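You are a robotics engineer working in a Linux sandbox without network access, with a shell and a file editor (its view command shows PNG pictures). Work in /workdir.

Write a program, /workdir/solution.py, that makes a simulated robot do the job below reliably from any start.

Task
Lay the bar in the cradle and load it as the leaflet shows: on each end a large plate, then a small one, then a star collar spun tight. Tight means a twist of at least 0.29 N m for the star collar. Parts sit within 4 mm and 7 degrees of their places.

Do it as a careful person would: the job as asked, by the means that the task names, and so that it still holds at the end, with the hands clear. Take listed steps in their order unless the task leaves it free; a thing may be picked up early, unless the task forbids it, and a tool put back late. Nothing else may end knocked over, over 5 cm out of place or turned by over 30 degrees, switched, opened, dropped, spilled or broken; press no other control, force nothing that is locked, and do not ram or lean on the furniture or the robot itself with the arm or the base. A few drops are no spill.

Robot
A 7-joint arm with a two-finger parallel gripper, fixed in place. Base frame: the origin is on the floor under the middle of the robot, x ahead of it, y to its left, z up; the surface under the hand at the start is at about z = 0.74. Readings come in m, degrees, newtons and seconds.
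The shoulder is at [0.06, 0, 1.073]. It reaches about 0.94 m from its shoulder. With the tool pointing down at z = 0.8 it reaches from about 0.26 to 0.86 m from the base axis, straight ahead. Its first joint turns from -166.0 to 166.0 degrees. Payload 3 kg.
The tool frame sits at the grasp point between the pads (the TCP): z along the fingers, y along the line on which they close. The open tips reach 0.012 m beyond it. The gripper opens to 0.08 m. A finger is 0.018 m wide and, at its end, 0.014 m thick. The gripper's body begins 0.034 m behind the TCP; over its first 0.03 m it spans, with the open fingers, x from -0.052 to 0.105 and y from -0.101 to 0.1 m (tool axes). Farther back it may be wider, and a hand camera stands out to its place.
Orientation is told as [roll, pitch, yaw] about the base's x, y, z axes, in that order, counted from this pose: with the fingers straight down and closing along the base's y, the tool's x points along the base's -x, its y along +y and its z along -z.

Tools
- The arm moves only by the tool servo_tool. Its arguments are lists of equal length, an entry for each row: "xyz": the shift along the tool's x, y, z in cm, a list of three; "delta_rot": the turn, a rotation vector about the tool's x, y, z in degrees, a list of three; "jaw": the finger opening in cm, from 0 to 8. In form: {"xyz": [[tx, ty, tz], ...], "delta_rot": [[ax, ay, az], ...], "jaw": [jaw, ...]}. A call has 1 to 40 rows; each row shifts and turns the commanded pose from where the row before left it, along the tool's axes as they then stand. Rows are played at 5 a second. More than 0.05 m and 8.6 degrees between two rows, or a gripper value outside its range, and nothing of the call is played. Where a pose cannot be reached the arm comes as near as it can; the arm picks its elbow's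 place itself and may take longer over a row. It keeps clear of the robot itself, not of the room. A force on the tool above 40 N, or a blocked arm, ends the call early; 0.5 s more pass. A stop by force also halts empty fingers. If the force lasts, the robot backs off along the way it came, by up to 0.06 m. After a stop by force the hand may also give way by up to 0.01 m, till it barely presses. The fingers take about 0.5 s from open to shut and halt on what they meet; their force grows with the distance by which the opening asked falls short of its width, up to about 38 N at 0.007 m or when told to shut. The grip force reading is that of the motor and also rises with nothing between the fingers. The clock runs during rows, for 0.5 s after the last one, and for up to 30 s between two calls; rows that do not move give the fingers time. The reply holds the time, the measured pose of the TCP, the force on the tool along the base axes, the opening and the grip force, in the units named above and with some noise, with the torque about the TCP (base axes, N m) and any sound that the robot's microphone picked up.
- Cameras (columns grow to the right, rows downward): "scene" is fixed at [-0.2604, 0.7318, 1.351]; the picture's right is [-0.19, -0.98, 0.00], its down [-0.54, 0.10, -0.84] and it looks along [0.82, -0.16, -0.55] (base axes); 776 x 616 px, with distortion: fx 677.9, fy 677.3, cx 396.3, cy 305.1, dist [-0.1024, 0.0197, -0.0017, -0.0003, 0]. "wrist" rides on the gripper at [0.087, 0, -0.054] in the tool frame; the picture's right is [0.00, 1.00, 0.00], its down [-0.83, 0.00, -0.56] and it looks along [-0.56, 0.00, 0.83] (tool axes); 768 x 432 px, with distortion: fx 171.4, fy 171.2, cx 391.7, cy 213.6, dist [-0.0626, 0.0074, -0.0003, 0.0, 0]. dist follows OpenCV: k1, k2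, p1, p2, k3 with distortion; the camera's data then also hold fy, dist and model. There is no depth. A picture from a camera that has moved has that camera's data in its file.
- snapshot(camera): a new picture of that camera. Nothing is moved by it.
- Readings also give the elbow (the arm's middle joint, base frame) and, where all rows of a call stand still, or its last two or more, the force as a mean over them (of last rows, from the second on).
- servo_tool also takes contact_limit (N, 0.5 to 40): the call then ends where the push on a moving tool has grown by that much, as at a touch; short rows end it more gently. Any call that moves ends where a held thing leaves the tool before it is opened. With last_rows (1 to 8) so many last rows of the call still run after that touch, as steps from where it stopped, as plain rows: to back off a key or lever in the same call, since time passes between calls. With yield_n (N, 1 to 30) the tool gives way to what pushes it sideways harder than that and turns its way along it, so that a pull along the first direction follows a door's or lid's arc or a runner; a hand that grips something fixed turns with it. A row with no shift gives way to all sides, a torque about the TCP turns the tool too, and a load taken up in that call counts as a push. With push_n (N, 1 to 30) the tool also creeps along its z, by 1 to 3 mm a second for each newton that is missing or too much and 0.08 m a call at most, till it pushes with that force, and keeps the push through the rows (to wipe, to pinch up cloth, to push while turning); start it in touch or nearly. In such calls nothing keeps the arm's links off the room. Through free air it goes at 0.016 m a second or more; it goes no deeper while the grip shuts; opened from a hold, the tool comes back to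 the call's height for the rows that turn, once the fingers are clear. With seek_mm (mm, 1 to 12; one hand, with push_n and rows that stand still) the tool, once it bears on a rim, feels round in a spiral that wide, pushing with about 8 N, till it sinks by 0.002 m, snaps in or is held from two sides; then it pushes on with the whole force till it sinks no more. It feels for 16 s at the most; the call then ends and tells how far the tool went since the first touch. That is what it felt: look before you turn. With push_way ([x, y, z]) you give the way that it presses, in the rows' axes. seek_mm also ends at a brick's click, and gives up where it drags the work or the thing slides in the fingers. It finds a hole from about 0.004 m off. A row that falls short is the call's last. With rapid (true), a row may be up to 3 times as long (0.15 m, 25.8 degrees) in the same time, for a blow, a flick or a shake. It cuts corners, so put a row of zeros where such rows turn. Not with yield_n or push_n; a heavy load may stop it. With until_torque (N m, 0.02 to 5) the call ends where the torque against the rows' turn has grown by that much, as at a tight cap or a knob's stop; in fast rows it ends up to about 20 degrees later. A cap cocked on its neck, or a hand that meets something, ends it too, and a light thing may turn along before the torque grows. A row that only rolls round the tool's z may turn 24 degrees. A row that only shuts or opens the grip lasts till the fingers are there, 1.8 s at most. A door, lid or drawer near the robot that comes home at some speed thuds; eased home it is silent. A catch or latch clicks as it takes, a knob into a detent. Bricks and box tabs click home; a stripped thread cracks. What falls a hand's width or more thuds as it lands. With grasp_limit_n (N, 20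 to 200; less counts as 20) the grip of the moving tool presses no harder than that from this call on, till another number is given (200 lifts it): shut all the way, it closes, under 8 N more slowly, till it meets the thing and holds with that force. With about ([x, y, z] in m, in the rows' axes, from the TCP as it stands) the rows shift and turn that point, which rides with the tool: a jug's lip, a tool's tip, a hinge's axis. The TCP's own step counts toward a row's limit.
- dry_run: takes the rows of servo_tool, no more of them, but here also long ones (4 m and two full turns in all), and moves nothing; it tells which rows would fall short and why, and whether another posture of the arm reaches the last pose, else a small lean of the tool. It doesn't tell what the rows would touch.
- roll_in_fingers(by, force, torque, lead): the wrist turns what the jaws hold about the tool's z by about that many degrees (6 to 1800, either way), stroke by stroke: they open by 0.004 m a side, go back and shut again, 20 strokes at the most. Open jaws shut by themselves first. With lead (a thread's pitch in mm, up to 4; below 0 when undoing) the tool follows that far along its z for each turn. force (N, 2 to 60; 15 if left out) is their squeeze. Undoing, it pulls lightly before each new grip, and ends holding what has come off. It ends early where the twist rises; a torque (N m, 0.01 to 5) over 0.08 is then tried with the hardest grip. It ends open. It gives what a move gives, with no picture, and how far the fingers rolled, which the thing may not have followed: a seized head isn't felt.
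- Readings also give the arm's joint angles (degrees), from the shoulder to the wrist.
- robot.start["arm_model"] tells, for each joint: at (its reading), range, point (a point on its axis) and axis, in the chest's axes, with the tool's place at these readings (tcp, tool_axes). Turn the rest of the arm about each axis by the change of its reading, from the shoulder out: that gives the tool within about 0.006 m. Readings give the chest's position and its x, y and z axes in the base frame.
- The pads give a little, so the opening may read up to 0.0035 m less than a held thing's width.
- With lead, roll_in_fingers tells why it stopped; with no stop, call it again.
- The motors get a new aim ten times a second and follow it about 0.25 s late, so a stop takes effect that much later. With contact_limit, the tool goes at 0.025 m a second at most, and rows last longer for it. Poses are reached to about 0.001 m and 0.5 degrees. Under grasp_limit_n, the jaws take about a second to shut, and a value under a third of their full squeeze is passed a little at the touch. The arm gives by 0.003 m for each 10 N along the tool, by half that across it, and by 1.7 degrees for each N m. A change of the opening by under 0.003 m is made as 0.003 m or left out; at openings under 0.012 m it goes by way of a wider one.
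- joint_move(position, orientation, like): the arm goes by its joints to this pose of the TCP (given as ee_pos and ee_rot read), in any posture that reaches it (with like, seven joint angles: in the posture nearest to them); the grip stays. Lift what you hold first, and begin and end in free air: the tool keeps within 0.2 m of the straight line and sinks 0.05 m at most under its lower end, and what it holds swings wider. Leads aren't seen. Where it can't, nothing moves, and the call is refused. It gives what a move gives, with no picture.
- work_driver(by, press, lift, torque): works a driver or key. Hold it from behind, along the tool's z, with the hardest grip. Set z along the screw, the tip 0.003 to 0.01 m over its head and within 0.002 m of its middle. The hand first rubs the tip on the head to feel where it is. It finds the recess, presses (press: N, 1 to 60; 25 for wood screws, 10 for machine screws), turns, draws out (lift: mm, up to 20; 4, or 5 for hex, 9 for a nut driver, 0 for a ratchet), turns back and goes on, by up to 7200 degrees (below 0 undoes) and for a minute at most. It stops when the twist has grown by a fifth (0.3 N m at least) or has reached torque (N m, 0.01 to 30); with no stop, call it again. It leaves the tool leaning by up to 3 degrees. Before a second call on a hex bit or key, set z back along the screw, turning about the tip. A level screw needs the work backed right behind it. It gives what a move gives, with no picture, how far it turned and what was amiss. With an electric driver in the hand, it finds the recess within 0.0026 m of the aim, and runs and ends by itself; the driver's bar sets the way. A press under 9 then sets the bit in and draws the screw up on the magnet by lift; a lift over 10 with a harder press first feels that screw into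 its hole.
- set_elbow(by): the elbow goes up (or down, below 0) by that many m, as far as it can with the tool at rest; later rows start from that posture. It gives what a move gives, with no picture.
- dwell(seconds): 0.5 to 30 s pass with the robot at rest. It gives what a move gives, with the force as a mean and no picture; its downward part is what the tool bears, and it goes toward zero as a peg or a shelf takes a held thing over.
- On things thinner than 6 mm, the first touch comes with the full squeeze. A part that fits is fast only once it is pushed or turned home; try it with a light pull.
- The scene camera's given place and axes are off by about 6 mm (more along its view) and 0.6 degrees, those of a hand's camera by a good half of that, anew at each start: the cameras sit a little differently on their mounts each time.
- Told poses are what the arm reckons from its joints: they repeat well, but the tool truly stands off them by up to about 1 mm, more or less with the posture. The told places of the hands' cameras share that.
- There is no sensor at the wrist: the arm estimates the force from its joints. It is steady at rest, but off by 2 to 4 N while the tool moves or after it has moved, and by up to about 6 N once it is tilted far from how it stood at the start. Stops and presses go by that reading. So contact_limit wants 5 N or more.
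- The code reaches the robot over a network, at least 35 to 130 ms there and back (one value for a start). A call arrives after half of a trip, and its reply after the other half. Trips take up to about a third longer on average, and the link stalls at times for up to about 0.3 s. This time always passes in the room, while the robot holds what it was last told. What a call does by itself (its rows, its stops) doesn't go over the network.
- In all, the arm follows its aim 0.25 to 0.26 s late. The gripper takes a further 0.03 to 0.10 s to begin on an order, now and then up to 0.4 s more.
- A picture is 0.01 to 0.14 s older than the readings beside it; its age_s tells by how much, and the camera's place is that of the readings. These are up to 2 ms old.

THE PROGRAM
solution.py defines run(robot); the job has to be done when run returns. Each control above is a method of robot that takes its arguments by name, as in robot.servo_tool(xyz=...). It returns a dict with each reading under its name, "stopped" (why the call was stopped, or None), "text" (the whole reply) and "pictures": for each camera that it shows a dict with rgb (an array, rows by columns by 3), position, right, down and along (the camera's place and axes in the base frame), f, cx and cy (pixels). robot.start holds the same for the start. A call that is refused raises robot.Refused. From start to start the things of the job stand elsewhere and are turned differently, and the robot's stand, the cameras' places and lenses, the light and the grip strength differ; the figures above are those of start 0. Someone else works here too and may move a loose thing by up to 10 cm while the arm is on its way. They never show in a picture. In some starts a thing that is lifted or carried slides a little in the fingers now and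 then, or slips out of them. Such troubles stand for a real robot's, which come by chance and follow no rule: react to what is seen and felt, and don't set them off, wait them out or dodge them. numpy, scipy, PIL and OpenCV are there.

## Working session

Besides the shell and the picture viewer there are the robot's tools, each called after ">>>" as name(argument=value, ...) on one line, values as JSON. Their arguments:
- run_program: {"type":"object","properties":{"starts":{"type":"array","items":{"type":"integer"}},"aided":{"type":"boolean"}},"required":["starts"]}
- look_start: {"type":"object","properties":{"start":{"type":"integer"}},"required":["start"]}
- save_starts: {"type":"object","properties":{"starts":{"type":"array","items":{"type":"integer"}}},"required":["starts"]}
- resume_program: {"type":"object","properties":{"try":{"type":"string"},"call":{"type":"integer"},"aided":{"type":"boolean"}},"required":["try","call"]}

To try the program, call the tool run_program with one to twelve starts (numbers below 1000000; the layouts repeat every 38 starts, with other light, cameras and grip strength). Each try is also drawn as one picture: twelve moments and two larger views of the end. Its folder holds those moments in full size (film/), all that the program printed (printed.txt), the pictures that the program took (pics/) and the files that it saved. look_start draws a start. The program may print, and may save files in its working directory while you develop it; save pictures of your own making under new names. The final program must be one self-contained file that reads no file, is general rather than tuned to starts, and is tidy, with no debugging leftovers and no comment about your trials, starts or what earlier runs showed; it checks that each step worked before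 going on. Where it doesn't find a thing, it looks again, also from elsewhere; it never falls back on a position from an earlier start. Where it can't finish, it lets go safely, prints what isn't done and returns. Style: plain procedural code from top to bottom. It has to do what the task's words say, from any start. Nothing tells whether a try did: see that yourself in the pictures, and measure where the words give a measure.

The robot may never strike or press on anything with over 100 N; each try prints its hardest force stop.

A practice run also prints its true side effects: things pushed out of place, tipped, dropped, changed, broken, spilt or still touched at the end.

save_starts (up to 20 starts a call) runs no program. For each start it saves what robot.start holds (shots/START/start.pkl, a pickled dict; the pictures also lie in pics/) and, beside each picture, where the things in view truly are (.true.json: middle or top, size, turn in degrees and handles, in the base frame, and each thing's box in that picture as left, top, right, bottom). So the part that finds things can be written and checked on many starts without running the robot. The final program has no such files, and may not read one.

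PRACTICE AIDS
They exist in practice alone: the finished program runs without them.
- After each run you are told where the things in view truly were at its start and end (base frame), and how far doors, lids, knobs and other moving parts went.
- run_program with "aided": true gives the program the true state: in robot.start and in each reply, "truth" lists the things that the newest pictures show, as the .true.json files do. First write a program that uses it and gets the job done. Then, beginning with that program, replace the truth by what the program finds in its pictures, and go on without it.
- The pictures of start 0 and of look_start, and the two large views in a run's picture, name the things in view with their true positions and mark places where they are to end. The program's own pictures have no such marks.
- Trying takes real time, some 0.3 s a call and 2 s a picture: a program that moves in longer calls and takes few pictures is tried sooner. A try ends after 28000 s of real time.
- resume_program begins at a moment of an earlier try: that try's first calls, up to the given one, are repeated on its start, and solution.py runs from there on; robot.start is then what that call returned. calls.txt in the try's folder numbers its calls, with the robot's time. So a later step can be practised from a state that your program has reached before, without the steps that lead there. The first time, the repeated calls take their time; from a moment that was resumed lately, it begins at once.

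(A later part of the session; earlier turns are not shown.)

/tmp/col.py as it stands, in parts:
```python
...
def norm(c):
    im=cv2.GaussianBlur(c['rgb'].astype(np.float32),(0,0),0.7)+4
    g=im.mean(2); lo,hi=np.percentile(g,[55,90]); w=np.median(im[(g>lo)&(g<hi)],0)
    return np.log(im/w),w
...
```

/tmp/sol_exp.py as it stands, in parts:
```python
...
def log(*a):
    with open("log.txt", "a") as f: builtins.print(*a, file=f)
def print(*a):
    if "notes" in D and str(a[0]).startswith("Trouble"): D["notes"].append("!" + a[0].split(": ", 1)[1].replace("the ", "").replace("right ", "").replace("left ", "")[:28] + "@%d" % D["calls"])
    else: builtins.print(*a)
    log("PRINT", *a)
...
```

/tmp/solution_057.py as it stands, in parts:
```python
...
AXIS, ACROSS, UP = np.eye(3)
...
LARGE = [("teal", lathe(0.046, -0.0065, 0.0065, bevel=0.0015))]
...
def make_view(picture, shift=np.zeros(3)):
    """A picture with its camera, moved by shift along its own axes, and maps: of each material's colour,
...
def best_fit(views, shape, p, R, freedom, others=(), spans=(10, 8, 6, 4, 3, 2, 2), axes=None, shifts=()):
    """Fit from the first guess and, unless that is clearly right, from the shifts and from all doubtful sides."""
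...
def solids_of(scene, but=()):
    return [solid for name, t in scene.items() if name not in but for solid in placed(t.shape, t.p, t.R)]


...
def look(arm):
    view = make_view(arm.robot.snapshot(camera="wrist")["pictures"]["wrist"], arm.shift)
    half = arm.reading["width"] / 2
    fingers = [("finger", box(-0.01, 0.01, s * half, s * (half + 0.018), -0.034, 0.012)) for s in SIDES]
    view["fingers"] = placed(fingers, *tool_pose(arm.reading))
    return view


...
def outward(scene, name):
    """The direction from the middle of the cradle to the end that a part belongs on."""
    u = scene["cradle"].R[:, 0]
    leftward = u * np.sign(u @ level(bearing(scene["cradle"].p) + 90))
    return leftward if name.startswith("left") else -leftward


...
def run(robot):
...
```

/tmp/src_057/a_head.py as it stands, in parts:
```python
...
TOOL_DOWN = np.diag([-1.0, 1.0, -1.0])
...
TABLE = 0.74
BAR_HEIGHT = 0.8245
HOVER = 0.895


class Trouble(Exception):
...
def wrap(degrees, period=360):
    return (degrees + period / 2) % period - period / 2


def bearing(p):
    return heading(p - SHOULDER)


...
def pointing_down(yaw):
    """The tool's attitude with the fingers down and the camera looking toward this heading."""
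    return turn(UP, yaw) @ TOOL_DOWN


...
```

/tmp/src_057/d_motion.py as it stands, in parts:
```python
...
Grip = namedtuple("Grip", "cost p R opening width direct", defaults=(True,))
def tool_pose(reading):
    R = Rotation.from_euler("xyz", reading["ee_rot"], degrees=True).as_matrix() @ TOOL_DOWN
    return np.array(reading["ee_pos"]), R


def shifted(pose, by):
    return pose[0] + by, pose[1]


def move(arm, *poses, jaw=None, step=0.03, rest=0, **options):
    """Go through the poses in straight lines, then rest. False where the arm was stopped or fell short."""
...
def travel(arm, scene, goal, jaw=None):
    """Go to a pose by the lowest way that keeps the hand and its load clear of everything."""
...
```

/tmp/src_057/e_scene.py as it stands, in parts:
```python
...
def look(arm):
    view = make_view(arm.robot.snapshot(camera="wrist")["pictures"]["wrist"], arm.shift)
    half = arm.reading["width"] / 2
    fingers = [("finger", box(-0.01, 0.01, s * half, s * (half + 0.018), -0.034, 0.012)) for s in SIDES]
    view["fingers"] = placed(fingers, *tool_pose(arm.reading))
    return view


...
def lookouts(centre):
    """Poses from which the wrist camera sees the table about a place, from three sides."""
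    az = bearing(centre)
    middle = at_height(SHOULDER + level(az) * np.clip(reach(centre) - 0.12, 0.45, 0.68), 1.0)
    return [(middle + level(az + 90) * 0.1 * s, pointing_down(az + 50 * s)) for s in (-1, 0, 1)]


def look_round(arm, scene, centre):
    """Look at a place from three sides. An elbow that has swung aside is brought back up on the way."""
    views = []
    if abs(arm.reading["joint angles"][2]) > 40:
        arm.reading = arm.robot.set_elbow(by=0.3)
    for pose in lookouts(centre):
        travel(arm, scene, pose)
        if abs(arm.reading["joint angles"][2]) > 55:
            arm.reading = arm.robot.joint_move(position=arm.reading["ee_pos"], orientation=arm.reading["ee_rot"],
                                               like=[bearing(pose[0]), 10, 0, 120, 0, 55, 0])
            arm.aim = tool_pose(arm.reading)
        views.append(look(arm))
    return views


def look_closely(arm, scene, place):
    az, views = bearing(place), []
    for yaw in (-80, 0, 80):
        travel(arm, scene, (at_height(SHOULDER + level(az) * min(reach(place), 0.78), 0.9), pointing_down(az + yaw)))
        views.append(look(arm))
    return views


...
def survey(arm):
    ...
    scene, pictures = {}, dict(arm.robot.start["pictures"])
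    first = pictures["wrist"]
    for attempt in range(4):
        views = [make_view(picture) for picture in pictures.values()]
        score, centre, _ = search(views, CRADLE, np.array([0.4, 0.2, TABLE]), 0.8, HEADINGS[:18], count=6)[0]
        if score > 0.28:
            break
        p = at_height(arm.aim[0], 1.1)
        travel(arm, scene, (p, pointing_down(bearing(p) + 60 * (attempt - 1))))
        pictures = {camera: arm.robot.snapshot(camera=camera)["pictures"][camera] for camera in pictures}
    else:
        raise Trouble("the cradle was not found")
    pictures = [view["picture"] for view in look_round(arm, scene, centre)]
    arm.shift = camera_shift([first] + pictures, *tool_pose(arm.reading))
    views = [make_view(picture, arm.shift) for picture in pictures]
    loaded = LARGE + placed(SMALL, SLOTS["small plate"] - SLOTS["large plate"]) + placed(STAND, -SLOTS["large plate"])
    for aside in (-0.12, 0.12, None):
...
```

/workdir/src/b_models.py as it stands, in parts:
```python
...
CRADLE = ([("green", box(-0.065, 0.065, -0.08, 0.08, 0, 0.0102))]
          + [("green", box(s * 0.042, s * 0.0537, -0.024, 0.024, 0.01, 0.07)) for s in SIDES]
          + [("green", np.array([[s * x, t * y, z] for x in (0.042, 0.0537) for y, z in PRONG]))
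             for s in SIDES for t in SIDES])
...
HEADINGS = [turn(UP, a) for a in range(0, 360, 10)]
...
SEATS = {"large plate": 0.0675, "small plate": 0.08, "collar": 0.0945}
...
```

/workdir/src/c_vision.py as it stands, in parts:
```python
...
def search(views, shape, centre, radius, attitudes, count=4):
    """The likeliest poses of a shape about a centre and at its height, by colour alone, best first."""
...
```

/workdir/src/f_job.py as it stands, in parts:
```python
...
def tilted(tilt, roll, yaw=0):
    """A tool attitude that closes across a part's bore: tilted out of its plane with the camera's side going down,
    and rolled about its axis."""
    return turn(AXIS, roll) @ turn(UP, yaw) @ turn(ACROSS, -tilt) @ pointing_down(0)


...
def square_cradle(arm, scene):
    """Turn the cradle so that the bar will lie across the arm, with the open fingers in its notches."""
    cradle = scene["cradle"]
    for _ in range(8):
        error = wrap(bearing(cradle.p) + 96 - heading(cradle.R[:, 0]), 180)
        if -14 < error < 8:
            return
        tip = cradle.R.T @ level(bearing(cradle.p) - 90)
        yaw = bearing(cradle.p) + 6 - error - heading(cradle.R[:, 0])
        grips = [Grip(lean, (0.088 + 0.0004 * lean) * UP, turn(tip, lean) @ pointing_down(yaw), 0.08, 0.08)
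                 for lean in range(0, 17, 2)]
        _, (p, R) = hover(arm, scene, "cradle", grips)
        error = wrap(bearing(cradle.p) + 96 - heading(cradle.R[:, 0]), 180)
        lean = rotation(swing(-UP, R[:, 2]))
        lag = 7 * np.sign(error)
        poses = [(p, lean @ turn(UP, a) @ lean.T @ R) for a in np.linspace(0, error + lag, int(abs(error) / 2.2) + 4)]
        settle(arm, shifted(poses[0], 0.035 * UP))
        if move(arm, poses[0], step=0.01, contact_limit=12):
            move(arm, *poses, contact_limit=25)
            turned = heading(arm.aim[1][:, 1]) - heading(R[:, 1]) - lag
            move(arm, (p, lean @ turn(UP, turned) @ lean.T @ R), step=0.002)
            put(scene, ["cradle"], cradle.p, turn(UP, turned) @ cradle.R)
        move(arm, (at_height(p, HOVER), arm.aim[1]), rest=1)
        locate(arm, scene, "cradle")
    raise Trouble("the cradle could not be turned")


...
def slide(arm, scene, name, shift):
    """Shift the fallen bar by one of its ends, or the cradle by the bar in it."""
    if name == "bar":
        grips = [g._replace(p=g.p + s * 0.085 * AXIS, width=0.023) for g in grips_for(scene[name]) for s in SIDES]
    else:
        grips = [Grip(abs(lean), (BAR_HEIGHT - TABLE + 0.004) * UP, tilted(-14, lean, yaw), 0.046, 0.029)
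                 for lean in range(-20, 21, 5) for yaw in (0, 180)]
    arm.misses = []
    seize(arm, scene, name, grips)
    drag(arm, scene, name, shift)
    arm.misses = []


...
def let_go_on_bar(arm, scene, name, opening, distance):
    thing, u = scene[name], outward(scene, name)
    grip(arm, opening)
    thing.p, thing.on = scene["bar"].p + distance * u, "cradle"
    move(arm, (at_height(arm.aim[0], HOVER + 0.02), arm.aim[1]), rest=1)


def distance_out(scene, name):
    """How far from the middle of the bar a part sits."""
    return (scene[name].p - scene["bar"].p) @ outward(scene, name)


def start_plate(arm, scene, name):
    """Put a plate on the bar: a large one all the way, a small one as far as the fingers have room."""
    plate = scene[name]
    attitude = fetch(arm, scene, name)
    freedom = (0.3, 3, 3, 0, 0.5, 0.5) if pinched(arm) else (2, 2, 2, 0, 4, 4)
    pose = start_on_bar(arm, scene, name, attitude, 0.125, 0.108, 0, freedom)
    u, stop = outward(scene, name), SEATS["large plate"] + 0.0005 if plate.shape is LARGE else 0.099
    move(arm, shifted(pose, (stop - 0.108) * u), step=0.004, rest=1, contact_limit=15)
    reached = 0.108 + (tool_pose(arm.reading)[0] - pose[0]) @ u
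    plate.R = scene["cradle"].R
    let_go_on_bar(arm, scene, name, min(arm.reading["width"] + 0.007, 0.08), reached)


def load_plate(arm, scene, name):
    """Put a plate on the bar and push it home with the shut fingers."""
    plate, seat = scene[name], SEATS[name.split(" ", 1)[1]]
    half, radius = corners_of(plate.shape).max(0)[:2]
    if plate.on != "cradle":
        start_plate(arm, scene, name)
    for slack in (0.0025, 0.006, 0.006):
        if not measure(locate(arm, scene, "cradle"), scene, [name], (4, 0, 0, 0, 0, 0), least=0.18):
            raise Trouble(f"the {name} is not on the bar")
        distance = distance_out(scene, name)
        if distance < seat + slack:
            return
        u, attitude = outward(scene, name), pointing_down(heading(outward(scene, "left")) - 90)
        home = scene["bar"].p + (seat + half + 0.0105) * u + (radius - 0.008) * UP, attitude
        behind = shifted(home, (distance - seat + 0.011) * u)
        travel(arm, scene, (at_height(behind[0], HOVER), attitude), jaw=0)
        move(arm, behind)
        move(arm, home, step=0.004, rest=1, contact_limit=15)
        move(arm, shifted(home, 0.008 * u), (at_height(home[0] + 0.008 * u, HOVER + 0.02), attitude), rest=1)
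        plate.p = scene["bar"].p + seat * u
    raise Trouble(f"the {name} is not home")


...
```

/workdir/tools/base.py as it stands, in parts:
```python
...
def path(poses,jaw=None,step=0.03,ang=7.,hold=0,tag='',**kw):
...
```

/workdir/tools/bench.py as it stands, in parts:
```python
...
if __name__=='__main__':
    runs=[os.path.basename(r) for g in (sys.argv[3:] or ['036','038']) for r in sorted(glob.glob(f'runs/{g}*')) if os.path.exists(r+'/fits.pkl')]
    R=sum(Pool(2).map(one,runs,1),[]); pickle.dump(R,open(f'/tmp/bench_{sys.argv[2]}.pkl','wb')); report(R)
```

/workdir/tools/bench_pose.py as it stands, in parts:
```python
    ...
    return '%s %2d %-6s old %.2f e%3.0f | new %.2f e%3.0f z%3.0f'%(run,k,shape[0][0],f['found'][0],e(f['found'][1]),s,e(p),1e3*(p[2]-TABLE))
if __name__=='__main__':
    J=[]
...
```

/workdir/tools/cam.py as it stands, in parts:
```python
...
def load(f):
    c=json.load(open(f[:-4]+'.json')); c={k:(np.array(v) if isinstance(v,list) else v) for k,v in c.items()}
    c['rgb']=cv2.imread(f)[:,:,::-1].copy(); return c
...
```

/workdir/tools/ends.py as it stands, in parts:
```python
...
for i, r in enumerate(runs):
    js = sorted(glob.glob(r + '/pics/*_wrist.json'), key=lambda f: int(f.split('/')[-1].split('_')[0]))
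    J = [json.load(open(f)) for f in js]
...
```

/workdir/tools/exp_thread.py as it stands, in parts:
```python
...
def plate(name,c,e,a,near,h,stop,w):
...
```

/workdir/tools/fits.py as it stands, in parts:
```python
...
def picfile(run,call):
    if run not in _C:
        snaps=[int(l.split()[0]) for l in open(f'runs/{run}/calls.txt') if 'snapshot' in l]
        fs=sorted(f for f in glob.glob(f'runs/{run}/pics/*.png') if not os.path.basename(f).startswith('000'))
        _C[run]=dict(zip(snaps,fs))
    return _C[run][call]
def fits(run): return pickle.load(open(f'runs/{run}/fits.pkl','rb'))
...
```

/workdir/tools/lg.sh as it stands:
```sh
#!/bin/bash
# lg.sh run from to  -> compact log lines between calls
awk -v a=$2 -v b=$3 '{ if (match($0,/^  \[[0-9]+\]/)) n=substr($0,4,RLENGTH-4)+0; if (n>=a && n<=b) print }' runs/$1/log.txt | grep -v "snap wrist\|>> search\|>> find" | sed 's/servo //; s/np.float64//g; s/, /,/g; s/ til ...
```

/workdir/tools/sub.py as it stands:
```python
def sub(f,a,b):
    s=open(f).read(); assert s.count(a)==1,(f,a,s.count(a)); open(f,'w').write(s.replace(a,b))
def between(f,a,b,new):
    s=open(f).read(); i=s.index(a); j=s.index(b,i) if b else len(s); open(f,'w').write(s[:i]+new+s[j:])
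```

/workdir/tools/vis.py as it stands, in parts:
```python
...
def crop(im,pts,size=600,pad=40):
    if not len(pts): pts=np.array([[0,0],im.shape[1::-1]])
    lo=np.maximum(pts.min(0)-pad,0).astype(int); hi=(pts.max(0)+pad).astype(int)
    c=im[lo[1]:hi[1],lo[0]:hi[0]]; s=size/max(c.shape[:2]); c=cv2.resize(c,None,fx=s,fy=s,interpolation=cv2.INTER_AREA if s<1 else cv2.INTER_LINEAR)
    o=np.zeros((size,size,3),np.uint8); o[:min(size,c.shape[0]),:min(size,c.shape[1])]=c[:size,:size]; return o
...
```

```bash
cd /workdir && for r in "176 181" "406 411" "636 641" "895 900"; do tools/lg.sh 058_start119 $r 190 | grep -v "^>>\|^<<\|PRINT" | tail -4; echo; done; ls runs/058_start119/pics | sed -n '1,200p' | grep png | tr '\n' ' ' | cut -c1-900
```

```text
MEASURE#43 True 0.63 moved 1.3 cradle err ax 0.2 lat 0.1 z 0.0 yaw -0.6; bar err ax 0.2 lat 0.1 z -0.5 yaw 0.4
  [179] n2 j4.6 t336 p [0.4748,0.5678,0.8667] [0.3,14.2,155.6] F [-0.3,-2.4,2.0] w 0.0455 0.0 q [34,44,28,90,-42,55,-75]  
  [180] n2 j4.6 t337 p [0.4758,0.5683,0.867] [-0.2,14.0,155.4] F [0.3,-1.6,1.8] w 0.0455 0.1 q [34,44,28,90,-42,55,-75]  
  [181] n5 j4.6 t339 p [0.4815,0.5673,0.8365] [-0.5,12.7,155.2] F [-3.6,-0.3,13.7] w 0.0455 0.1 q [34,48,27,88,-42,52,-75]  

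MEASURE#56 True 0.61 moved 1.0 cradle err ax 0.9 lat 0.2 z 0.0 yaw -0.0; bar err ax 0.0 lat -0.2 z -0.5 yaw -0.0
  [409] n2 j4.6 t786 p [0.4742,0.5668,0.8671] [0.0,14.0,155.1] F [1.2,-2.8,0.5] w 0.0459 0.0 q [70,41,-16,92,-5,46,-94]  
  [410] n2 j4.6 t787 p [0.4743,0.5679,0.8672] [-0.1,14.0,155.1] F [1.0,-3.0,0.8] w 0.0459 0.1 q [70,41,-16,92,-5,46,-94]  
  [411] n5 j4.6 t789 p [0.4815,0.5668,0.8377] [-0.3,13.1,154.8] F [1.4,-3.5,2.1] w 0.0459 0.1 q [68,44,-15,91,-4,44,-94] STOP row 5: the force on the tool changed by as much as was asked

MEASURE#69 True 0.68 moved 1.7 cradle err ax 0.3 lat -0.7 z 0.0 yaw 0.4; bar err ax 0.3 lat -0.7 z -0.5 yaw 0.4
  [639] n2 j4.6 t1217 p [0.4738,0.5671,0.8676] [0.0,14.1,156.2] F [0.8,-1.6,3.1] w 0.0461 0.3 q [52,40,5,92,-23,48,-85]  
  [640] n2 j4.6 t1218 p [0.4743,0.5661,0.8675] [-0.3,13.9,156.6] F [1.1,-1.7,3.0] w 0.0461 0.2 q [52,40,5,92,-23,48,-85]  
  [641] n6 j4.6 t1220 p [0.4815,0.5644,0.8374] [-0.3,13.1,156.6] F [0.6,-1.4,3.1] w 0.0461 0.0 q [51,43,5,91,-23,45,-86] STOP row 6: the force on the tool changed by as much as was asked

MEASURE#110 True 0.59 moved 0.3 cradle err ax -1.1 lat -1.1 z 0.0 yaw -0.2; bar err ax -0.2 lat -0.7 z -0.5 yaw 0.8
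  [898] n2 j4.6 t1654 p [0.4758,0.5674,0.8684] [0.1,14.1,156.8] F [1.5,-2.8,1.7] w 0.0463 0.0 q [63,40,-8,92,-12,46,-92]  
  [899] n2 j4.6 t1656 p [0.4751,0.5676,0.867] [-0.4,13.9,156.6] F [1.4,-0.8,2.0] w 0.0463 0.1 q [63,40,-8,92,-12,46,-92]  
  [900] n5 j4.6 t1658 p [0.482,0.5667,0.838] [-0.4,12.9,157.0] F [1.2,-2.7,4.0] w 0.0463 0.0 q [61,43,-7,91,-11,43,-93] STOP row 5: the force on the tool changed by as much as was asked

000_scene.png 000_wrist.png 002_wrist.png 005_wrist.png 007_wrist.png 010_wrist.png 018_wrist.png 021_wrist.png 030_wrist.png 039_wrist.png 042_wrist.png 050_wrist.png 059_wrist.png 062_wrist.png 071_wrist.png 079_wrist.png 082_wrist.png 090_wrist.png 098_wrist.png 1007_wrist.png 1009_wrist.png 101_wrist.png 1028_wrist.png 1030_wrist.png 1045_wrist.png 1047_wrist.png 104_wrist.png 1065_wrist.png 1067_wrist.png 107_wrist.png 1085_wrist.png 1088_wrist.png 1090_wrist.png 1092_wrist.png 1094_wrist.png 1096_wrist.png 109_wrist.png 112_wrist.png 114_wrist.png 116_wrist.png 119_wrist.png 129_wrist.png 132_wrist.png 134_wrist.png 136_wrist.png 139_wrist.png 141_wrist.png 144_wrist.png 151_wrist.png 159_wrist.png 165_wrist.png 167_wrist.png 174_wrist.png 176_wrist.png 178_wrist.png 181_wrist.png 183_wrist.png 185_wrist.png 188_wrist.png 196_wrist.png 204_wrist.png 209_wrist.png 212_wrist.png 218_
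```

```bash
cd /workdir && cat > tools/reached.py <<'E'
import re,glob,sys,numpy as np
out={}
for r in sorted(sum((glob.glob('runs/%s_*'%k) for k in sys.argv[1:]),[])):
    try: L=open(r+'/log.txt').read().split('\n')
    except: continue
    for i,l in enumerate(L):
        if l.startswith('>> start_on_bar') and 'plate' in l:
            rows=[]; ax=None
            for m in L[i+1:i+80]:
                if m.startswith('PRINT'): rows=None; break
                g=re.search(r'cradle err ax (\S+)',m)
                if g: ax=float(g[1])
                g=re.search(r'j([\d.]+) t\d+ p \[(.*?)\] \[(.*?)\] F \[(.*?)\]',m)
                if g:
                    if float(g[1])>0: break
                    rows.append((np.array(eval(g[2])),np.array(eval(g[4])),'STOP' in m))
            if rows and len(rows)>3:
                out.setdefault(l.split()[3],[]).append((round(1e3*np.linalg.norm((rows[-1][0]-rows[-2][0])[:2]),1),round(float(np.linalg.norm(rows[-1][1][:2]))),r[5:],len(rows),ax))
for k,v in out.items():
    print(k,len(v),'median',np.median([x[0] for x in v]),'tries>1',sum(x[3]>5 for x in v),'|ax| pct',np.percentile([abs(x[4]) for x in v if x[4] is not None],[50,90,99]).round(1)); print('  ',[(float(a),b,c,d,e) for a,b,c,d,e in sorted(v)[:8]])
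E
python tools/reached.py 04 050 055 058 2>&1; python tools/reached.py 044 045 046 047 048 049 | head -0; ls runs | cut -c1-3 | uniq -c | tail -22 | tr '\n' ' '
```

```text
large 61 median 39.4 tries>1 1 |ax| pct [1.5 2.8 5.4]
   [(37.5, 8, '058_start122', 5, 2.5), (37.6, 6, '050_start101', 5, -2.8), (37.9, 2, '050_start108', 5, 0.4), (38.5, 4, '058_start121', 5, -3.4), (38.5, 5, '058_start115', 5, 2.7), (38.8, 3, '058_start115', 5, -0.7), (38.8, 4, '050_start106', 5, -3.0), (38.8, 4, '050_start60', 5, -2.2)]
small 58 median 6.25 tries>1 0 |ax| pct [1.4 3.4 4.9]
   [(3.0, 13, '058_start119', 5, -4.4), (3.5, 11, '058_start110', 5, -2.6), (3.8, 8, '058_start114', 5, 1.1), (4.4, 7, '058_start121', 5, 0.3), (4.7, 8, '050_start106', 5, -3.0), (4.8, 8, '058_start120', 5, 0.2), (4.9, 6, '058_start116', 5, -2.0), (4.9, 7, '058_start115', 5, 3.2)]
      8 037      12 038      12 039       1 040       1 041       1 042       1 043       1 044       1 045       1 046       1 047       1 048       1 049      12 050       1 051       1 052       1 053       1 054      12 055       8 056      12 057      12 058 
```

>>> save_starts(starts=[200,201,202,203,204,205,206,207,208,209,210,211,212,213,214,215,216,217,218,219])

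```text
shots/200: start.pkl, pics/000_scene.true.json, pics/000_wrist.true.json
shots/201: start.pkl, pics/000_scene.true.json, pics/000_wrist.true.json
shots/202: start.pkl, pics/000_scene.true.json, pics/000_wrist.true.json
shots/203: start.pkl, pics/000_scene.true.json, pics/000_wrist.true.json
shots/204: start.pkl, pics/000_scene.true.json, pics/000_wrist.true.json
shots/205: start.pkl, pics/000_scene.true.json, pics/000_wrist.true.json
shots/206: start.pkl, pics/000_scene.true.json, pics/000_wrist.true.json
shots/207: start.pkl, pics/000_scene.true.json, pics/000_wrist.true.json
shots/208: start.pkl, pics/000_scene.true.json, pics/000_wrist.true.json
shots/209: start.pkl, pics/000_scene.true.json, pics/000_wrist.true.json
shots/210: start.pkl, pics/000_scene.true.json, pics/000_wrist.true.json
shots/211: start.pkl, pics/000_scene.true.json, pics/000_wrist.true.json
shots/212: start.pkl, pics/000_scene.true.json, pics/000_wrist.true.json
shots/213: start.pkl, pics/000_scene.true.json, pics/000_wrist.true.json
shots/214: start.pkl, pics/000_scene.true.json, pics/000_wrist.true.json
shots/215: start.pkl, pics/000_scene.true.json, pics/000_wrist.true.json
shots/216: start.pkl, pics/000_scene.true.json, pics/000_wrist.true.json
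shots/217: start.pkl, pics/000_scene.true.json, pics/000_wrist.true.json
shots/218: start.pkl, pics/000_scene.true.json, pics/000_wrist.true.json
shots/219: start.pkl, pics/000_scene.true.json, pics/000_wrist.true.json
```

```bash
cd /workdir && cat > tools/axial.py <<'E'
import sys,glob,pickle,json,numpy as np
from multiprocessing import Pool
from PIL import Image
sys.path.insert(0,'/tmp'); import solution_057 as S
from solution_057 import *
def pic_of(run,call):
    calls=[l.split() for l in open(run+'/calls.txt') if l[0].isdigit()]
    snaps=[int(c[0]) for c in calls if c[-1]=='snapshot']
    files=sorted([f for f in glob.glob(run+'/pics/*_wrist.json')],key=lambda f:int(f.split('/')[-1].split('_')[0]))[1:]
    f=files[snaps.index(call)]
    p=json.load(open(f)); p['rgb']=np.array(Image.open(f[:-5]+'.png').convert('RGB')); return p
def tr(T,key,p):
    T=T['things'] if isinstance(T,dict) else T
    T=[t for t in T if key in t['name']]
    return np.array(min(T,key=lambda t:np.linalg.norm((t['centre']-p)[:2]))['centre']) if T else None
def one(run):
    F=pickle.load(open(run+'/fits.pkl','rb')); out=[]
    for a,b in zip(F,F[1:]):
        n=a['names'][0]; sc=pickle.loads(b['after'])
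        if not(n.endswith('small plate') and sc[n].on=='hand' and b['names'][0]=='cradle' and a['calls']==b['calls']): continue
        u=outward(sc,n); L=n.replace('small','large')
        ts,tl=tr(b['truth'],'small',sc[n].p),tr(b['truth'],'large',sc[L].p)
        tb=tr(b['truth'],'bar',sc['bar'].p)
        if ts is None or tl is None or tb is None: continue
        v=make_view(pic_of(run,b['calls'][0]),b['shift']); v['fingers']=b['fingers'][0]
        e0=((sc[n].p-sc['bar'].p)-(ts-tb))@u
        w=np.cross(UP,u); lat=((sc[n].p-sc['bar'].p)-(ts-tb))@w; z=((sc[n].p-sc['bar'].p)-(ts-tb))[2]
        others=solids_of(sc,but=[L,'leaflet'])
        s,p,R=best_fit([v],LARGE,sc[L].p,sc[L].R,(4,0,0,0,0,0),others)
        e1=((sc[n].p-p)-(ts-tl))@u
        s2,p2,R=best_fit([v],LARGE,sc[L].p,sc[L].R,(4,2,2,0,0,0),others)
        e2=((sc[n].p-p2)-(ts-tl))@u; lat2=((sc[n].p-p2)-(ts-tl))@w; z2=((sc[n].p-p2)-(ts-tl))[2]
        out.append((run[5:],n[0],b['share'],1e3*e0,s,1e3*e1,1e3*e2,1e3*lat,1e3*lat2,1e3*z,1e3*z2,1e3*((tl-tb)@u)))
    return out
if __name__=='__main__':
    runs=[r for k in ('050','055','058') for r in sorted(glob.glob('runs/%s_*'%k))]
    O=sum(Pool(8).map(one,runs),[])
    A=np.array([o[2:] for o in O]); print(len(A)); np.set_printoptions(precision=2,suppress=True,linewidth=160)
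    print('share e0 s e1 e2 lat lat2 z z2 seat'); print('mean',A.mean(0)); print('std ',A.std(0)); print('min ',A.min(0)); print('max ',A.max(0))
    for side in 'rl': print(side,A[[o[1]==side for o in O]].mean(0))
    for o in sorted(O,key=lambda o:-abs(o[3]))[:6]: print(o[:2],np.array(o[2:]))
E
nproc; timeout 500 python tools/axial.py
```

```text
2
58
share e0 s e1 e2 lat lat2 z z2 seat
mean [ 0.58 -0.02  0.62 -0.37  0.09 -0.1   0.07  0.39  0.1  68.2 ]
std  [0.05 1.98 0.08 0.92 0.74 0.77 0.6  0.56 0.63 1.24]
min  [ 0.45 -7.99  0.45 -3.04 -2.82 -2.03 -1.28 -1.22 -1.77 66.71]
max  [ 0.7   2.75  0.84  1.26  1.32  1.34  1.07  1.65  2.08 73.76]
r [ 0.57 -0.39  0.58 -0.55 -0.11 -0.19  0.07  0.28 -0.06 68.43]
l [ 0.6   0.38  0.66 -0.17  0.3  -0.01  0.07  0.51  0.27 67.95]
('055_start12', 'r') [ 0.58 -7.99  0.75 -3.04 -2.82  0.35  0.11 -0.21 -1.01 73.76]
('050_start66', 'l') [ 0.48 -6.43  0.5  -1.88 -0.16 -2.03 -0.54 -0.86 -0.   71.47]
('058_start119', 'r') [ 0.49 -5.44  0.54 -1.46 -0.49  0.91  0.16 -0.49 -0.58 72.09]
('058_start119', 'r') [ 0.47 -3.37  0.46 -2.26 -0.28  0.75 -0.4   0.1   0.98 71.59]
('058_start115', 'r') [ 0.58  2.75  0.56  1.26  0.77 -1.13  0.41  0.98 -0.18 67.67]
('058_start121', 'r') [ 0.57  2.69  0.75  1.    1.25 -1.32 -0.1   0.52  0.02 67.73]
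```

```bash
cd /workdir && tools/lg.sh 058_start119 27 63 175 | grep -v "^>>\|^<<\|CHOOSE" | sed 's/ q \[.*\]//' | sed -n '1,60p' | grep -v "j3.6" ; python - <<'E'
import pickle,glob,sys,numpy as np
sys.path.insert(0,'/tmp'); from solution_057 import *
def tr(T,key,p):
    T=T['things'] if isinstance(T,dict) else T
    T=[t for t in T if key in t['name']]
    return np.array(min(T,key=lambda t:np.linalg.norm((t['centre']-p)[:2]))['centre']) if T else None
for run in ('058_start119','050_start66','055_start12'):
    F=pickle.load(open('runs/%s/fits.pkl'%run,'rb')); o=[]
    for i,f in enumerate(F[:45]):
        sc=pickle.loads(f['after'])
        if f['names'][0]=='cradle' and sc['bar'].on=='cradle':
            tb=tr(f['truth'],'bar',sc['bar'].p); tc=tr(f['truth'],'cradle',sc['bar'].p); s=[]
            for n in ('right large plate','left large plate'):
                if sc[n].on=='cradle':
                    t=tr(f['truth'],'large',sc[n].p); u=outward(sc,n)
                    s.append('%s %.1f/%.1f'%(n[0],1e3*distance_out(sc,n),1e3*(t-tb)@u) if t is not None and tb is not None else '?')
            if s and tb is not None and tc is not None: o.append('#%d@%d bar%.1f '%(i,f['calls'][0],1e3*(tb-tc)@outward(sc,'left'))+' '.join(s))
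    print(run,' | '.join(o[:9]))
E
```

```text
  [27] n10 j0.0 t55 p [0.5728,0.5689,0.8276] [-0.1,0.2,156.4] F [-2.6,-4.4,-1.8] w 0.0274 38.9  
  [28] n13 j0.0 t58 p [0.5153,0.5045,0.8306] [-0.7,0.2,156.4] F [10.1,8.0,-7.9] w 0.0274 38.8  
  [29] n2 j5.0 t60 p [0.5151,0.5042,0.8311] [-0.7,0.2,156.4] F [0.0,-0.9,-0.8] w 0.0504 0.0  
  [30] n4 j5.0 t62 p [0.5121,0.5014,0.9154] [0.0,0.0,156.4] F [1.1,-0.4,1.0] w 0.0504 0.1  
MEASURE#5 True 0.60 moved 1.5 cradle err ax 1.8 lat 0.3 z 0.0 yaw -0.7; bar err ax -0.0 lat -0.5 z -0.5 yaw -0.7
MEASURE#6 True 0.79 moved 1.4 right stand err ax 1.0 lat -0.4 z 0.0 yaw -0.4; right large plate err ax 1.3 lat -2.8 z 0.0 yaw -0.4
MEASURE#7 True 0.86 moved 0.5 right large plate err ax 1.0 lat -2.4 z 0.0 yaw -0.0
  [37] n2 j0.0 t74 p [0.5813,0.3175,0.831] [0.0,0.3,48.0] F [0.5,-0.8,3.9] w 0.013 39.1  
  [38] n4 j0.0 t76 p [0.5818,0.3172,0.8619] [-0.1,0.3,48.0] F [0.0,-0.9,-5.0] w 0.013 39.1  
  [39] n9 j0.0 t78 p [0.63,0.4546,0.8607] [-0.1,0.4,65.8] F [1.0,-1.7,-4.4] w 0.013 38.9  
MEASURE#8 True 0.84 moved 2.3 right large plate err ax -0.3 lat 0.4 z -0.5 yaw -1.1
MEASURE#9 True 0.58 moved 4.9 cradle err ax -3.0 lat 1.2 z 0.0 yaw -0.2; bar err ax -4.8 lat 0.4 z -0.5 yaw -0.2
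  [41] n2 j0.0 t80 p [0.6335,0.4518,0.8621] [0.1,-0.1,66.8] F [-0.6,-2.2,-4.5] w 0.013 38.7  
  [42] n2 j0.0 t81 p [0.6337,0.4506,0.8626] [0.1,-0.1,66.8] F [-1.4,-1.6,-4.2] w 0.013 39.2  
  [43] n7 j0.0 t83 p [0.6178,0.4584,0.8613] [0.1,-0.1,66.8] F [1.6,-2.6,-2.1] w 0.013 38.9  
  [44] n12 j0.0 t86 p [0.581,0.474,0.8615] [0.1,-0.1,66.8] F [-0.1,-1.3,-4.5] w 0.013 38.7  
  [45] n2 j2.0 t87 p [0.5811,0.474,0.8617] [0.1,-0.1,66.8] F [0.0,-0.8,0.2] w 0.02 0.1  
  [46] n3 j2.0 t88 p [0.5807,0.4739,0.9148] [0.1,-0.1,66.8] F [0.6,-1.6,1.1] w 0.02 0.1  
MEASURE#10 True 0.65 moved 0.4 cradle err ax -3.2 lat 1.5 z 0.0 yaw -0.1; bar err ax -5.0 lat 0.7 z -0.5 yaw -0.1
MEASURE#11 True 0.79 moved 0.0 right large plate err ax -0.0 lat 0.3 z 0.5 yaw 1.9
MEASURE#12 True 0.76 moved 5.8 left stand err ax -1.7 lat -0.2 z 0.0 yaw -0.4; left large plate err ax -1.3 lat -2.0 z 0.0 yaw -0.4
MEASURE#13 True 0.75 moved 1.7 left large plate err ax -1.0 lat -0.3 z -0.0 yaw -0.0
  [53] n2 j0.0 t101 p [0.3274,0.7507,0.8309] [0.1,0.0,26.3] F [1.7,-1.3,2.0] w 0.013 38.4  
  [54] n4 j0.0 t102 p [0.3265,0.7511,0.8607] [0.0,0.0,26.3] F [0.9,-1.7,-4.0] w 0.013 39.0  
  [55] n11 j0.0 t105 p [0.4061,0.5535,0.8607] [0.4,0.0,67.3] F [1.3,-0.2,-3.2] w 0.013 39.6  
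MEASURE#14 True 0.84 moved 0.7 left large plate err ax 0.4 lat -0.2 z -0.5 yaw -8.7
MEASURE#15 True 0.52 moved 3.7 cradle err ax 0.2 lat 0.3 z 0.0 yaw -0.8; bar err ax -1.6 lat -0.5 z -0.5 yaw -0.8
  [57] n2 j0.0 t107 p [0.4025,0.5548,0.8613] [-0.1,-0.2,66.3] F [0.8,-1.2,-4.4] w 0.013 38.9  
  [58] n2 j0.0 t108 p [0.4023,0.5554,0.8624] [0.4,0.0,66.3] F [0.1,-1.7,-4.4] w 0.013 38.3  
  [59] n7 j0.0 t110 p [0.4182,0.5484,0.8622] [0.4,0.0,66.3] F [1.8,-2.3,-4.6] w 0.013 38.8  
  [60] n12 j0.0 t113 p [0.4544,0.5332,0.8621] [0.2,0.3,66.0] F [-2.0,-0.5,-3.2] w 0.013 39.5  
  [61] n2 j2.0 t114 p [0.4554,0.5326,0.8624] [0.2,0.2,66.0] F [0.7,-0.5,2.5] w 0.02 0.1  
  [62] n3 j2.0 t116 p [0.4545,0.5328,0.9151] [0.2,0.2,66.0] F [0.2,-0.8,1.1] w 0.02 0.1  
MEASURE#16 True 0.60 moved 0.7 cradle err ax -0.3 lat 0.8 z 0.0 yaw -0.6; bar err ax -1.2 lat 0.4 z -0.5 yaw 0.4
MEASURE#17 True 0.77 moved 0.0 left large plate err ax -0.2 lat 0.2 z 0.5 yaw 0.4
058_start119 #10@47 bar1.8 r 68.0/73.0 | #15@56 bar1.8 r 68.0/73.0 | #16@63 bar0.9 r 68.0/72.1 l 68.6/67.6 | #21@72 bar0.9 r 68.0/72.1 l 68.6/67.6 | #22@79 bar1.8 r 68.0/71.7 l 68.6/67.1 | #24@81 bar1.8 r 68.0/71.7 l 68.6/67.1 | #26@96 bar1.8 r 68.0/71.7 l 68.6/67.1 | #29@124 bar1.3 r 68.0/71.6 l 68.6/68.9 | #30@131 bar1.3 r 68.0/67.1 l 68.6/68.9
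050_start66 #22@86 bar0.9 r 68.1/67.4 | #27@95 bar0.9 r 68.1/67.4 | #28@102 bar-1.3 r 68.1/68.0 l 68.4/71.2 | #33@111 bar-1.3 r 68.1/68.0 l 66.9/71.2 | #34@118 bar-0.3 r 68.1/67.0 l 66.9/71.5 | #36@123 bar-0.3 r 68.1/67.0 l 66.9/71.5 | #41@132 bar-0.3 r 68.1/67.0 l 66.9/71.5 | #42@139 bar-1.3 r 68.1/67.1 l 66.9/69.3 | #44@144 bar-1.3 r 68.1/67.1 l 66.9/69.3
055_start12 #16@74 bar1.4 r 68.9/68.2 | #27@245 bar1.3 r 68.8/70.3 | #31@322 bar1.4 r 68.8/71.1 | #35@374 bar1.3 r 68.8/73.0 | #36@381 bar1.3 r 68.8/73.0 l 68.0/73.1 | #38@386 bar-1.5 r 68.8/73.0 l 67.5/68.1 | #40@388 bar-1.5 r 68.8/73.0 l 68.4/68.1
```

```bash
cd /workdir && python - <<'E'
import pickle,glob,numpy as np
for k in range(200,220):
    s=pickle.load(open('shots/%d/start.pkl'%k,'rb')); p=np.array(s['ee_pos']); q=np.round(s['joint angles']).astype(int)
    if abs(q[2])>12 or q[3]>152: print(k,p.round(2),q)
E
grep -n "STOP" runs/058_start116/log.txt | grep -v "as was asked" | cut -c1-60; tools/lg.sh 058_start116 7 26 200 | grep -v "^>>\|^<<\|^    " | sed 's/ w 0.*q \[.*\]//'
```

```text
200 [-0.14  0.46  1.05] [ 82  -7  31 129   4  57 111]
203 [-0.08  0.4   1.04] [ 88 -20  21 144   8  55 103]
204 [0.07 0.42 1.04] [ 65 -21  23 144  10  56  81]
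206 [-0.06  0.51  1.08] [ 39  -9  62 122   9  62  96]
210 [0.08 0.47 1.  ] [ 72  -8  15 139   3  48  85]
212 [0.41 0.08 1.04] [ 13 -32   0 155   0  58  13]
214 [-0.05  0.48  1.02] [ 39 -13  63 133  14  54  93]
216 [0.17 0.33 1.03] [ 71 -33   0 156   0  57  71]
217 [-0.05  0.48  1.09] [ 48 -16  52 127  14  64  92]
988:  [779] servo n2 j0.0 t1359 p [0.2856, 0.6139, 0.8286] [
  [7] n10 j8.0 t22 p [0.3866,0.5943,0.8944] [0.0,0.0,124.7] F [0.5,0.8,1.3]  
MEASURE#0 True 0.87 moved 2.0 cradle err ax 0.7 lat 0.8 z 0.0 yaw -0.2
  [9] n3 j8.0 t24 p [0.3851,0.5929,0.8636] [0.0,-0.1,124.7] F [1.3,0.8,1.4]  
  [10] n2 j8.0 t25 p [0.3855,0.5936,0.8628] [0.0,-0.1,124.7] F [1.1,0.6,-0.4]  
  [11] n4 j8.0 t27 p [0.3853,0.5932,0.8281] [0.0,-0.1,124.7] F [-0.3,1.2,-0.7]  
  [12] n30 j8.0 t30 p [0.3844,0.5929,0.832] [0.5,0.0,108.2] F [-0.1,1.1,0.6] STOP row 12: the force on the tool changed by as much as was asked
  [13] n3 j8.0 t31 p [0.3852,0.594,0.8287] [-0.2,-0.2,114.9] F [-1.7,2.2,1.3]  
  [14] n4 j8.0 t32 p [0.3848,0.5934,0.8955] [-0.2,-0.2,114.8] F [0.0,0.9,-2.0]  
MEASURE#1 True 0.80 moved 1.6 cradle err ax 0.4 lat 1.7 z 0.0 yaw 0.1
CHOOSE cradle None cost 0 hand 81.9 fingers 76.0 stretch 0.117 roll 52 lean 0
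  [16] n4 j8.0 t34 p [0.3845,0.595,0.8952] [-0.1,-0.2,113.0] F [-0.7,0.9,-0.2]  
MEASURE#2 True 0.79 moved 0.5 cradle err ax 0.8 lat 1.5 z 0.0 yaw -0.0
  [18] n3 j8.0 t36 p [0.3858,0.5942,0.8635] [0.1,0.2,113.0] F [0.2,-1.5,-0.3]  
  [19] n2 j8.0 t37 p [0.3846,0.5953,0.8626] [0.1,0.2,113.0] F [0.1,0.3,0.8]  
  [20] n4 j8.0 t39 p [0.3853,0.5951,0.8279] [-0.1,-0.1,112.6] F [-0.3,1.2,0.7]  
  [21] n24 j8.0 t42 p [0.385,0.5956,0.8312] [0.1,-0.4,92.8] F [-0.9,0.5,2.0] STOP row 13: the force on the tool changed by as much as was asked
  [22] n2 j8.0 t43 p [0.3852,0.5944,0.8285] [-0.2,0.4,99.9] F [-0.5,-0.8,-0.6]  
  [23] n4 j8.0 t44 p [0.3849,0.595,0.8954] [-0.2,0.3,99.8] F [-0.7,0.0,0.6]  
MEASURE#3 True 0.81 moved 2.3 cradle err ax 0.3 lat 0.9 z 0.0 yaw 0.4
CHOOSE cradle None cost 0 hand 86.4 fingers 76.0 stretch 0.115 roll 36 lean 0
  [25] n4 j8.0 t46 p [0.3854,0.5967,0.8962] [-0.2,0.3,97.3] F [0.1,1.7,0.1]  
MEASURE#4 True 0.82 moved 0.3 cradle err ax 0.6 lat 0.8 z 0.0 yaw 0.3
```

```bash
cd /workdir && sed -n 1,90p runs/057_start120/calls.txt | awk '{printf "%s:%s%s ", $1, $2, substr($4,2,1)}'; echo; python - <<'E'
import glob,json,numpy as np
from PIL import Image, ImageDraw
r='runs/057_start120'
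js=sorted(glob.glob(r+'/pics/*_wrist.json'),key=lambda f:int(f.split('/')[-1].split('_')[0]))[4:22]
sheet=Image.new('RGB',(6*213,3*200))
for i,f in enumerate(js):
    im=Image.open(f[:-5]+'.png').crop((392-150,40,392+150,322)).resize((213,200))
    ImageDraw.Draw(im).text((2,2),f.split('/')[-1][:3],fill=(255,255,0)); sheet.paste(im,(213*(i%6),200*(i//6)))
sheet.save('out/turn120.png')
E
```

```text
1:4.5e 2:4.5n 3:7.4e 4:7.4n 5:10.3e 6:10.3n 7:27.4e 8:27.5n 9:30.6e 10:30.7n 11:33.6e 12:33.7n 13:35.0e 14:36.0e 15:37.9e 16:41.9e 17:43.2e 18:44.6e 19:44.6n 20:51.4e 21:51.4n 22:52.7e 23:53.7e 24:55.6e 25:58.8e 26:59.9e 27:61.3e 28:61.3n 29:63.0e 30:63.0n 31:64.4e 32:65.4e 33:67.3e 34:69.7e 35:70.6e 36:72.0e 37:72.0n 38:73.7e 39:73.8n 40:75.1e 41:76.0e 42:78.0e 43:80.9e 44:81.8e 45:83.2e 46:83.2n 47:85.0e 48:85.0n 49:86.4e 50:87.3e 51:89.3e 52:91.5e 53:92.3e 54:93.6e 55:93.7n 56:95.4e 57:95.4n 58:96.8e 59:97.8e 60:99.8e 61:101.7e 62:102.5e 63:103.8e 64:103.9n 65:105.6e 66:105.7n 67:107.0e 68:108.0e 69:109.9e 70:112.1e 71:113.1e 72:114.4e 73:114.5n 74:116.3e 75:116.3n 76:117.7e 77:118.6e 78:120.6e 79:122.8e 80:123.5e 81:124.9e 82:125.0n 83:126.1e 84:129.7e 85:129.8n 86:132.7e 87:132.8n 88:135.7e 89:135.8n 90:141.0e 
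```

View /workdir/out/turn120.png

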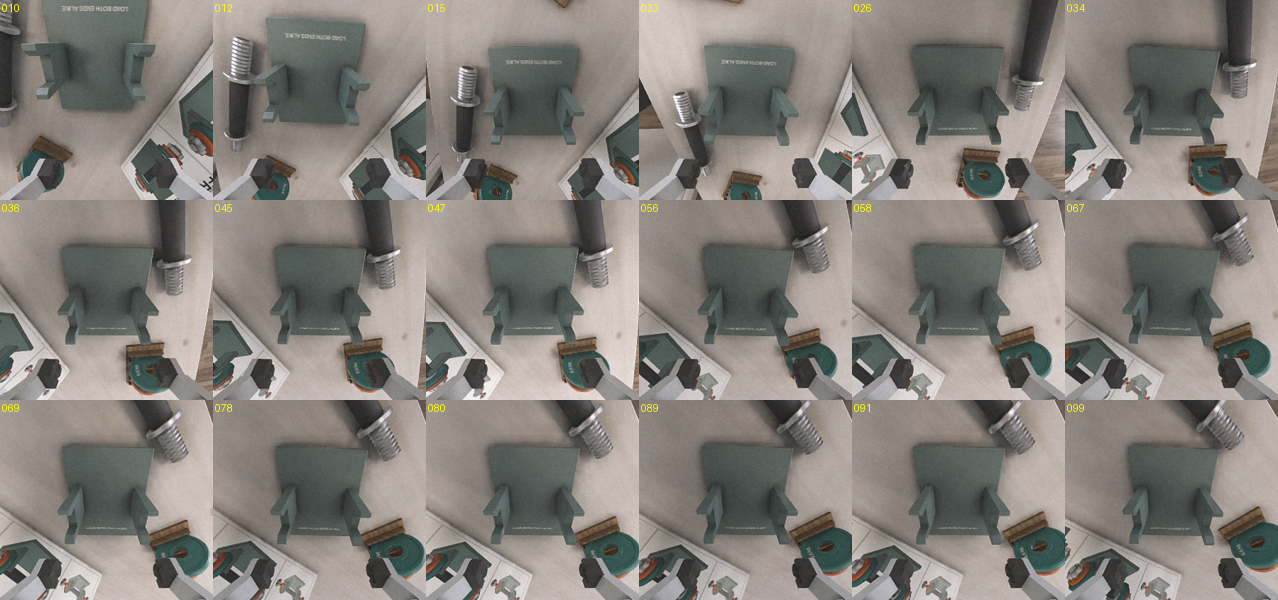

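```bash
cd /workdir && python - <<'E'
exec(open('tools/sub.py').read())
between('src/e_scene.py','def look_round(arm','def look_closely','''def elbow_aside(arm):
    return abs(arm.reading["joint angles"][2])


def go_aloft(arm, scene, pose):
    """Go to a pose high over the table; by the joints where the elbow has swung aside or the straight way is barred."""
    if elbow_aside(arm) > 40 and arm.aim[0][2] < ALOFT:
        arm.reading = arm.robot.set_elbow(by=0.3)
    if elbow_aside(arm) <= 40 or arm.aim[0][2] < ALOFT:
        try:
            travel(arm, scene, pose)
            if elbow_aside(arm) < 55:
                return
        except Trouble:
            if arm.aim[0][2] < ALOFT:
                raise
    az, angles = bearing(pose[0]), Rotation.from_matrix(pose[1] @ TOOL_DOWN).as_euler("xyz", degrees=True)
    try:
        arm.reading = arm.robot.joint_move(position=pose[0].tolist(), orientation=angles.tolist(),
                                           like=[az, 10, 0, 120, 0, 55, wrap(az - angles[2])])
        arm.aim = tool_pose(arm.reading)
    except arm.robot.Refused:
        travel(arm, scene, pose)


def look_round(arm, scene, centre):
    """Look at a place from three sides."""
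    views = []
    for pose in lookouts(centre):
        go_aloft(arm, scene, pose)
        views.append(look(arm))
    return views


''')
sub('src/a_head.py','HOVER = 0.895\n','HOVER = 0.895\nALOFT = 0.97\n')
sub('src/e_scene.py','''        travel(arm, scene, (p, pointing_down(bearing(p) + 60 * (attempt - 1))))''','''        go_aloft(arm, scene, (p, pointing_down(bearing(p) + 60 * (attempt - 1))))''')
sub('src/f_job.py','''    for _ in range(8):
        error = wrap(bearing(cradle.p) + 96''','''    for _ in range(12):
        error = wrap(bearing(cradle.p) + 96''')
sub('src/f_job.py','''        grips = [Grip(abs(lean), (BAR_HEIGHT - TABLE + 0.004) * UP, tilted(-14, lean, yaw), 0.046, 0.029)
                 for lean in range(-20, 21, 5) for yaw in (0, 180)]''','''        attitudes = [(abs(lean), tilted(-14, lean, yaw)) for lean in range(-20, 21, 5) for yaw in (0, 180)]
        grips = [Grip(lean, (BAR_HEIGHT - TABLE + 0.003) * UP + 0.008 * R[:, 0], R, 0.046, 0.029)
                 for lean, R in attitudes]''')
between('src/f_job.py','    u, stop = outward(scene, name), SEATS["large plate"] + 0.0005','def load_plate','''    u, stop, reached = outward(scene, name), SEATS["large plate"] - 0.003 if plate.shape is LARGE else 0.099, 0.108
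    for _ in range(2):
        move(arm, shifted(arm.aim, (stop - reached) * u), step=0.004, rest=1, contact_limit=15)
        reached = 0.108 + (tool_pose(arm.reading)[0] - pose[0]) @ u
        move(arm, tool_pose(arm.reading))
        if reached < stop + 0.005:
            break
    plate.R = scene["cradle"].R
    let_go_on_bar(arm, scene, name, min(arm.reading["width"] + 0.007, 0.08), max(reached, SEATS["large plate"]))


''')
E
cat > tools/first.py <<'E'
import sys,glob,pickle,json,numpy as np
sys.path.insert(0,'/tmp'); from solution_057 import *
from multiprocessing import Pool
def one(f):
    s=pickle.load(open(f,'rb')); T=json.load(open(f.replace('start.pkl','pics/000_scene.true.json')))
    T=T['things'] if isinstance(T,dict) else T
    t=[x for x in T if 'cradle' in x['name']]
    r=search([make_view(p) for p in s['pictures'].values()],CRADLE,np.array([0.4,0.2,TABLE]),0.8,HEADINGS[:18],count=6)
    return f.split('/')[1],round(r[0][0],2),round(r[1][0],2),round(1e3*np.linalg.norm((r[0][1]-t[0]['centre'])[:2])) if t else None
if __name__=='__main__':
    O=Pool(2).map(one,sorted(glob.glob('shots/2??/start.pkl')))
    print(' '.join('%s:%.2f/%.2f/%s'%o for o in O))
E
timeout 500 python tools/first.py
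```

```text
200:0.49/0.45/9 201:0.56/0.20/11 202:0.70/0.27/11 203:0.69/0.31/12 204:0.51/0.40/14 205:0.61/0.20/2 206:0.68/0.29/13 207:0.62/0.17/19 208:0.56/0.25/5 209:0.75/0.28/0 210:0.58/0.29/6 211:0.50/0.24/11 212:0.62/0.26/10 213:0.47/0.21/10 214:0.75/0.41/19 215:0.55/0.21/1 216:0.78/0.23/12 217:0.65/0.33/7 218:0.72/0.25/4 219:0.48/0.23/3
```

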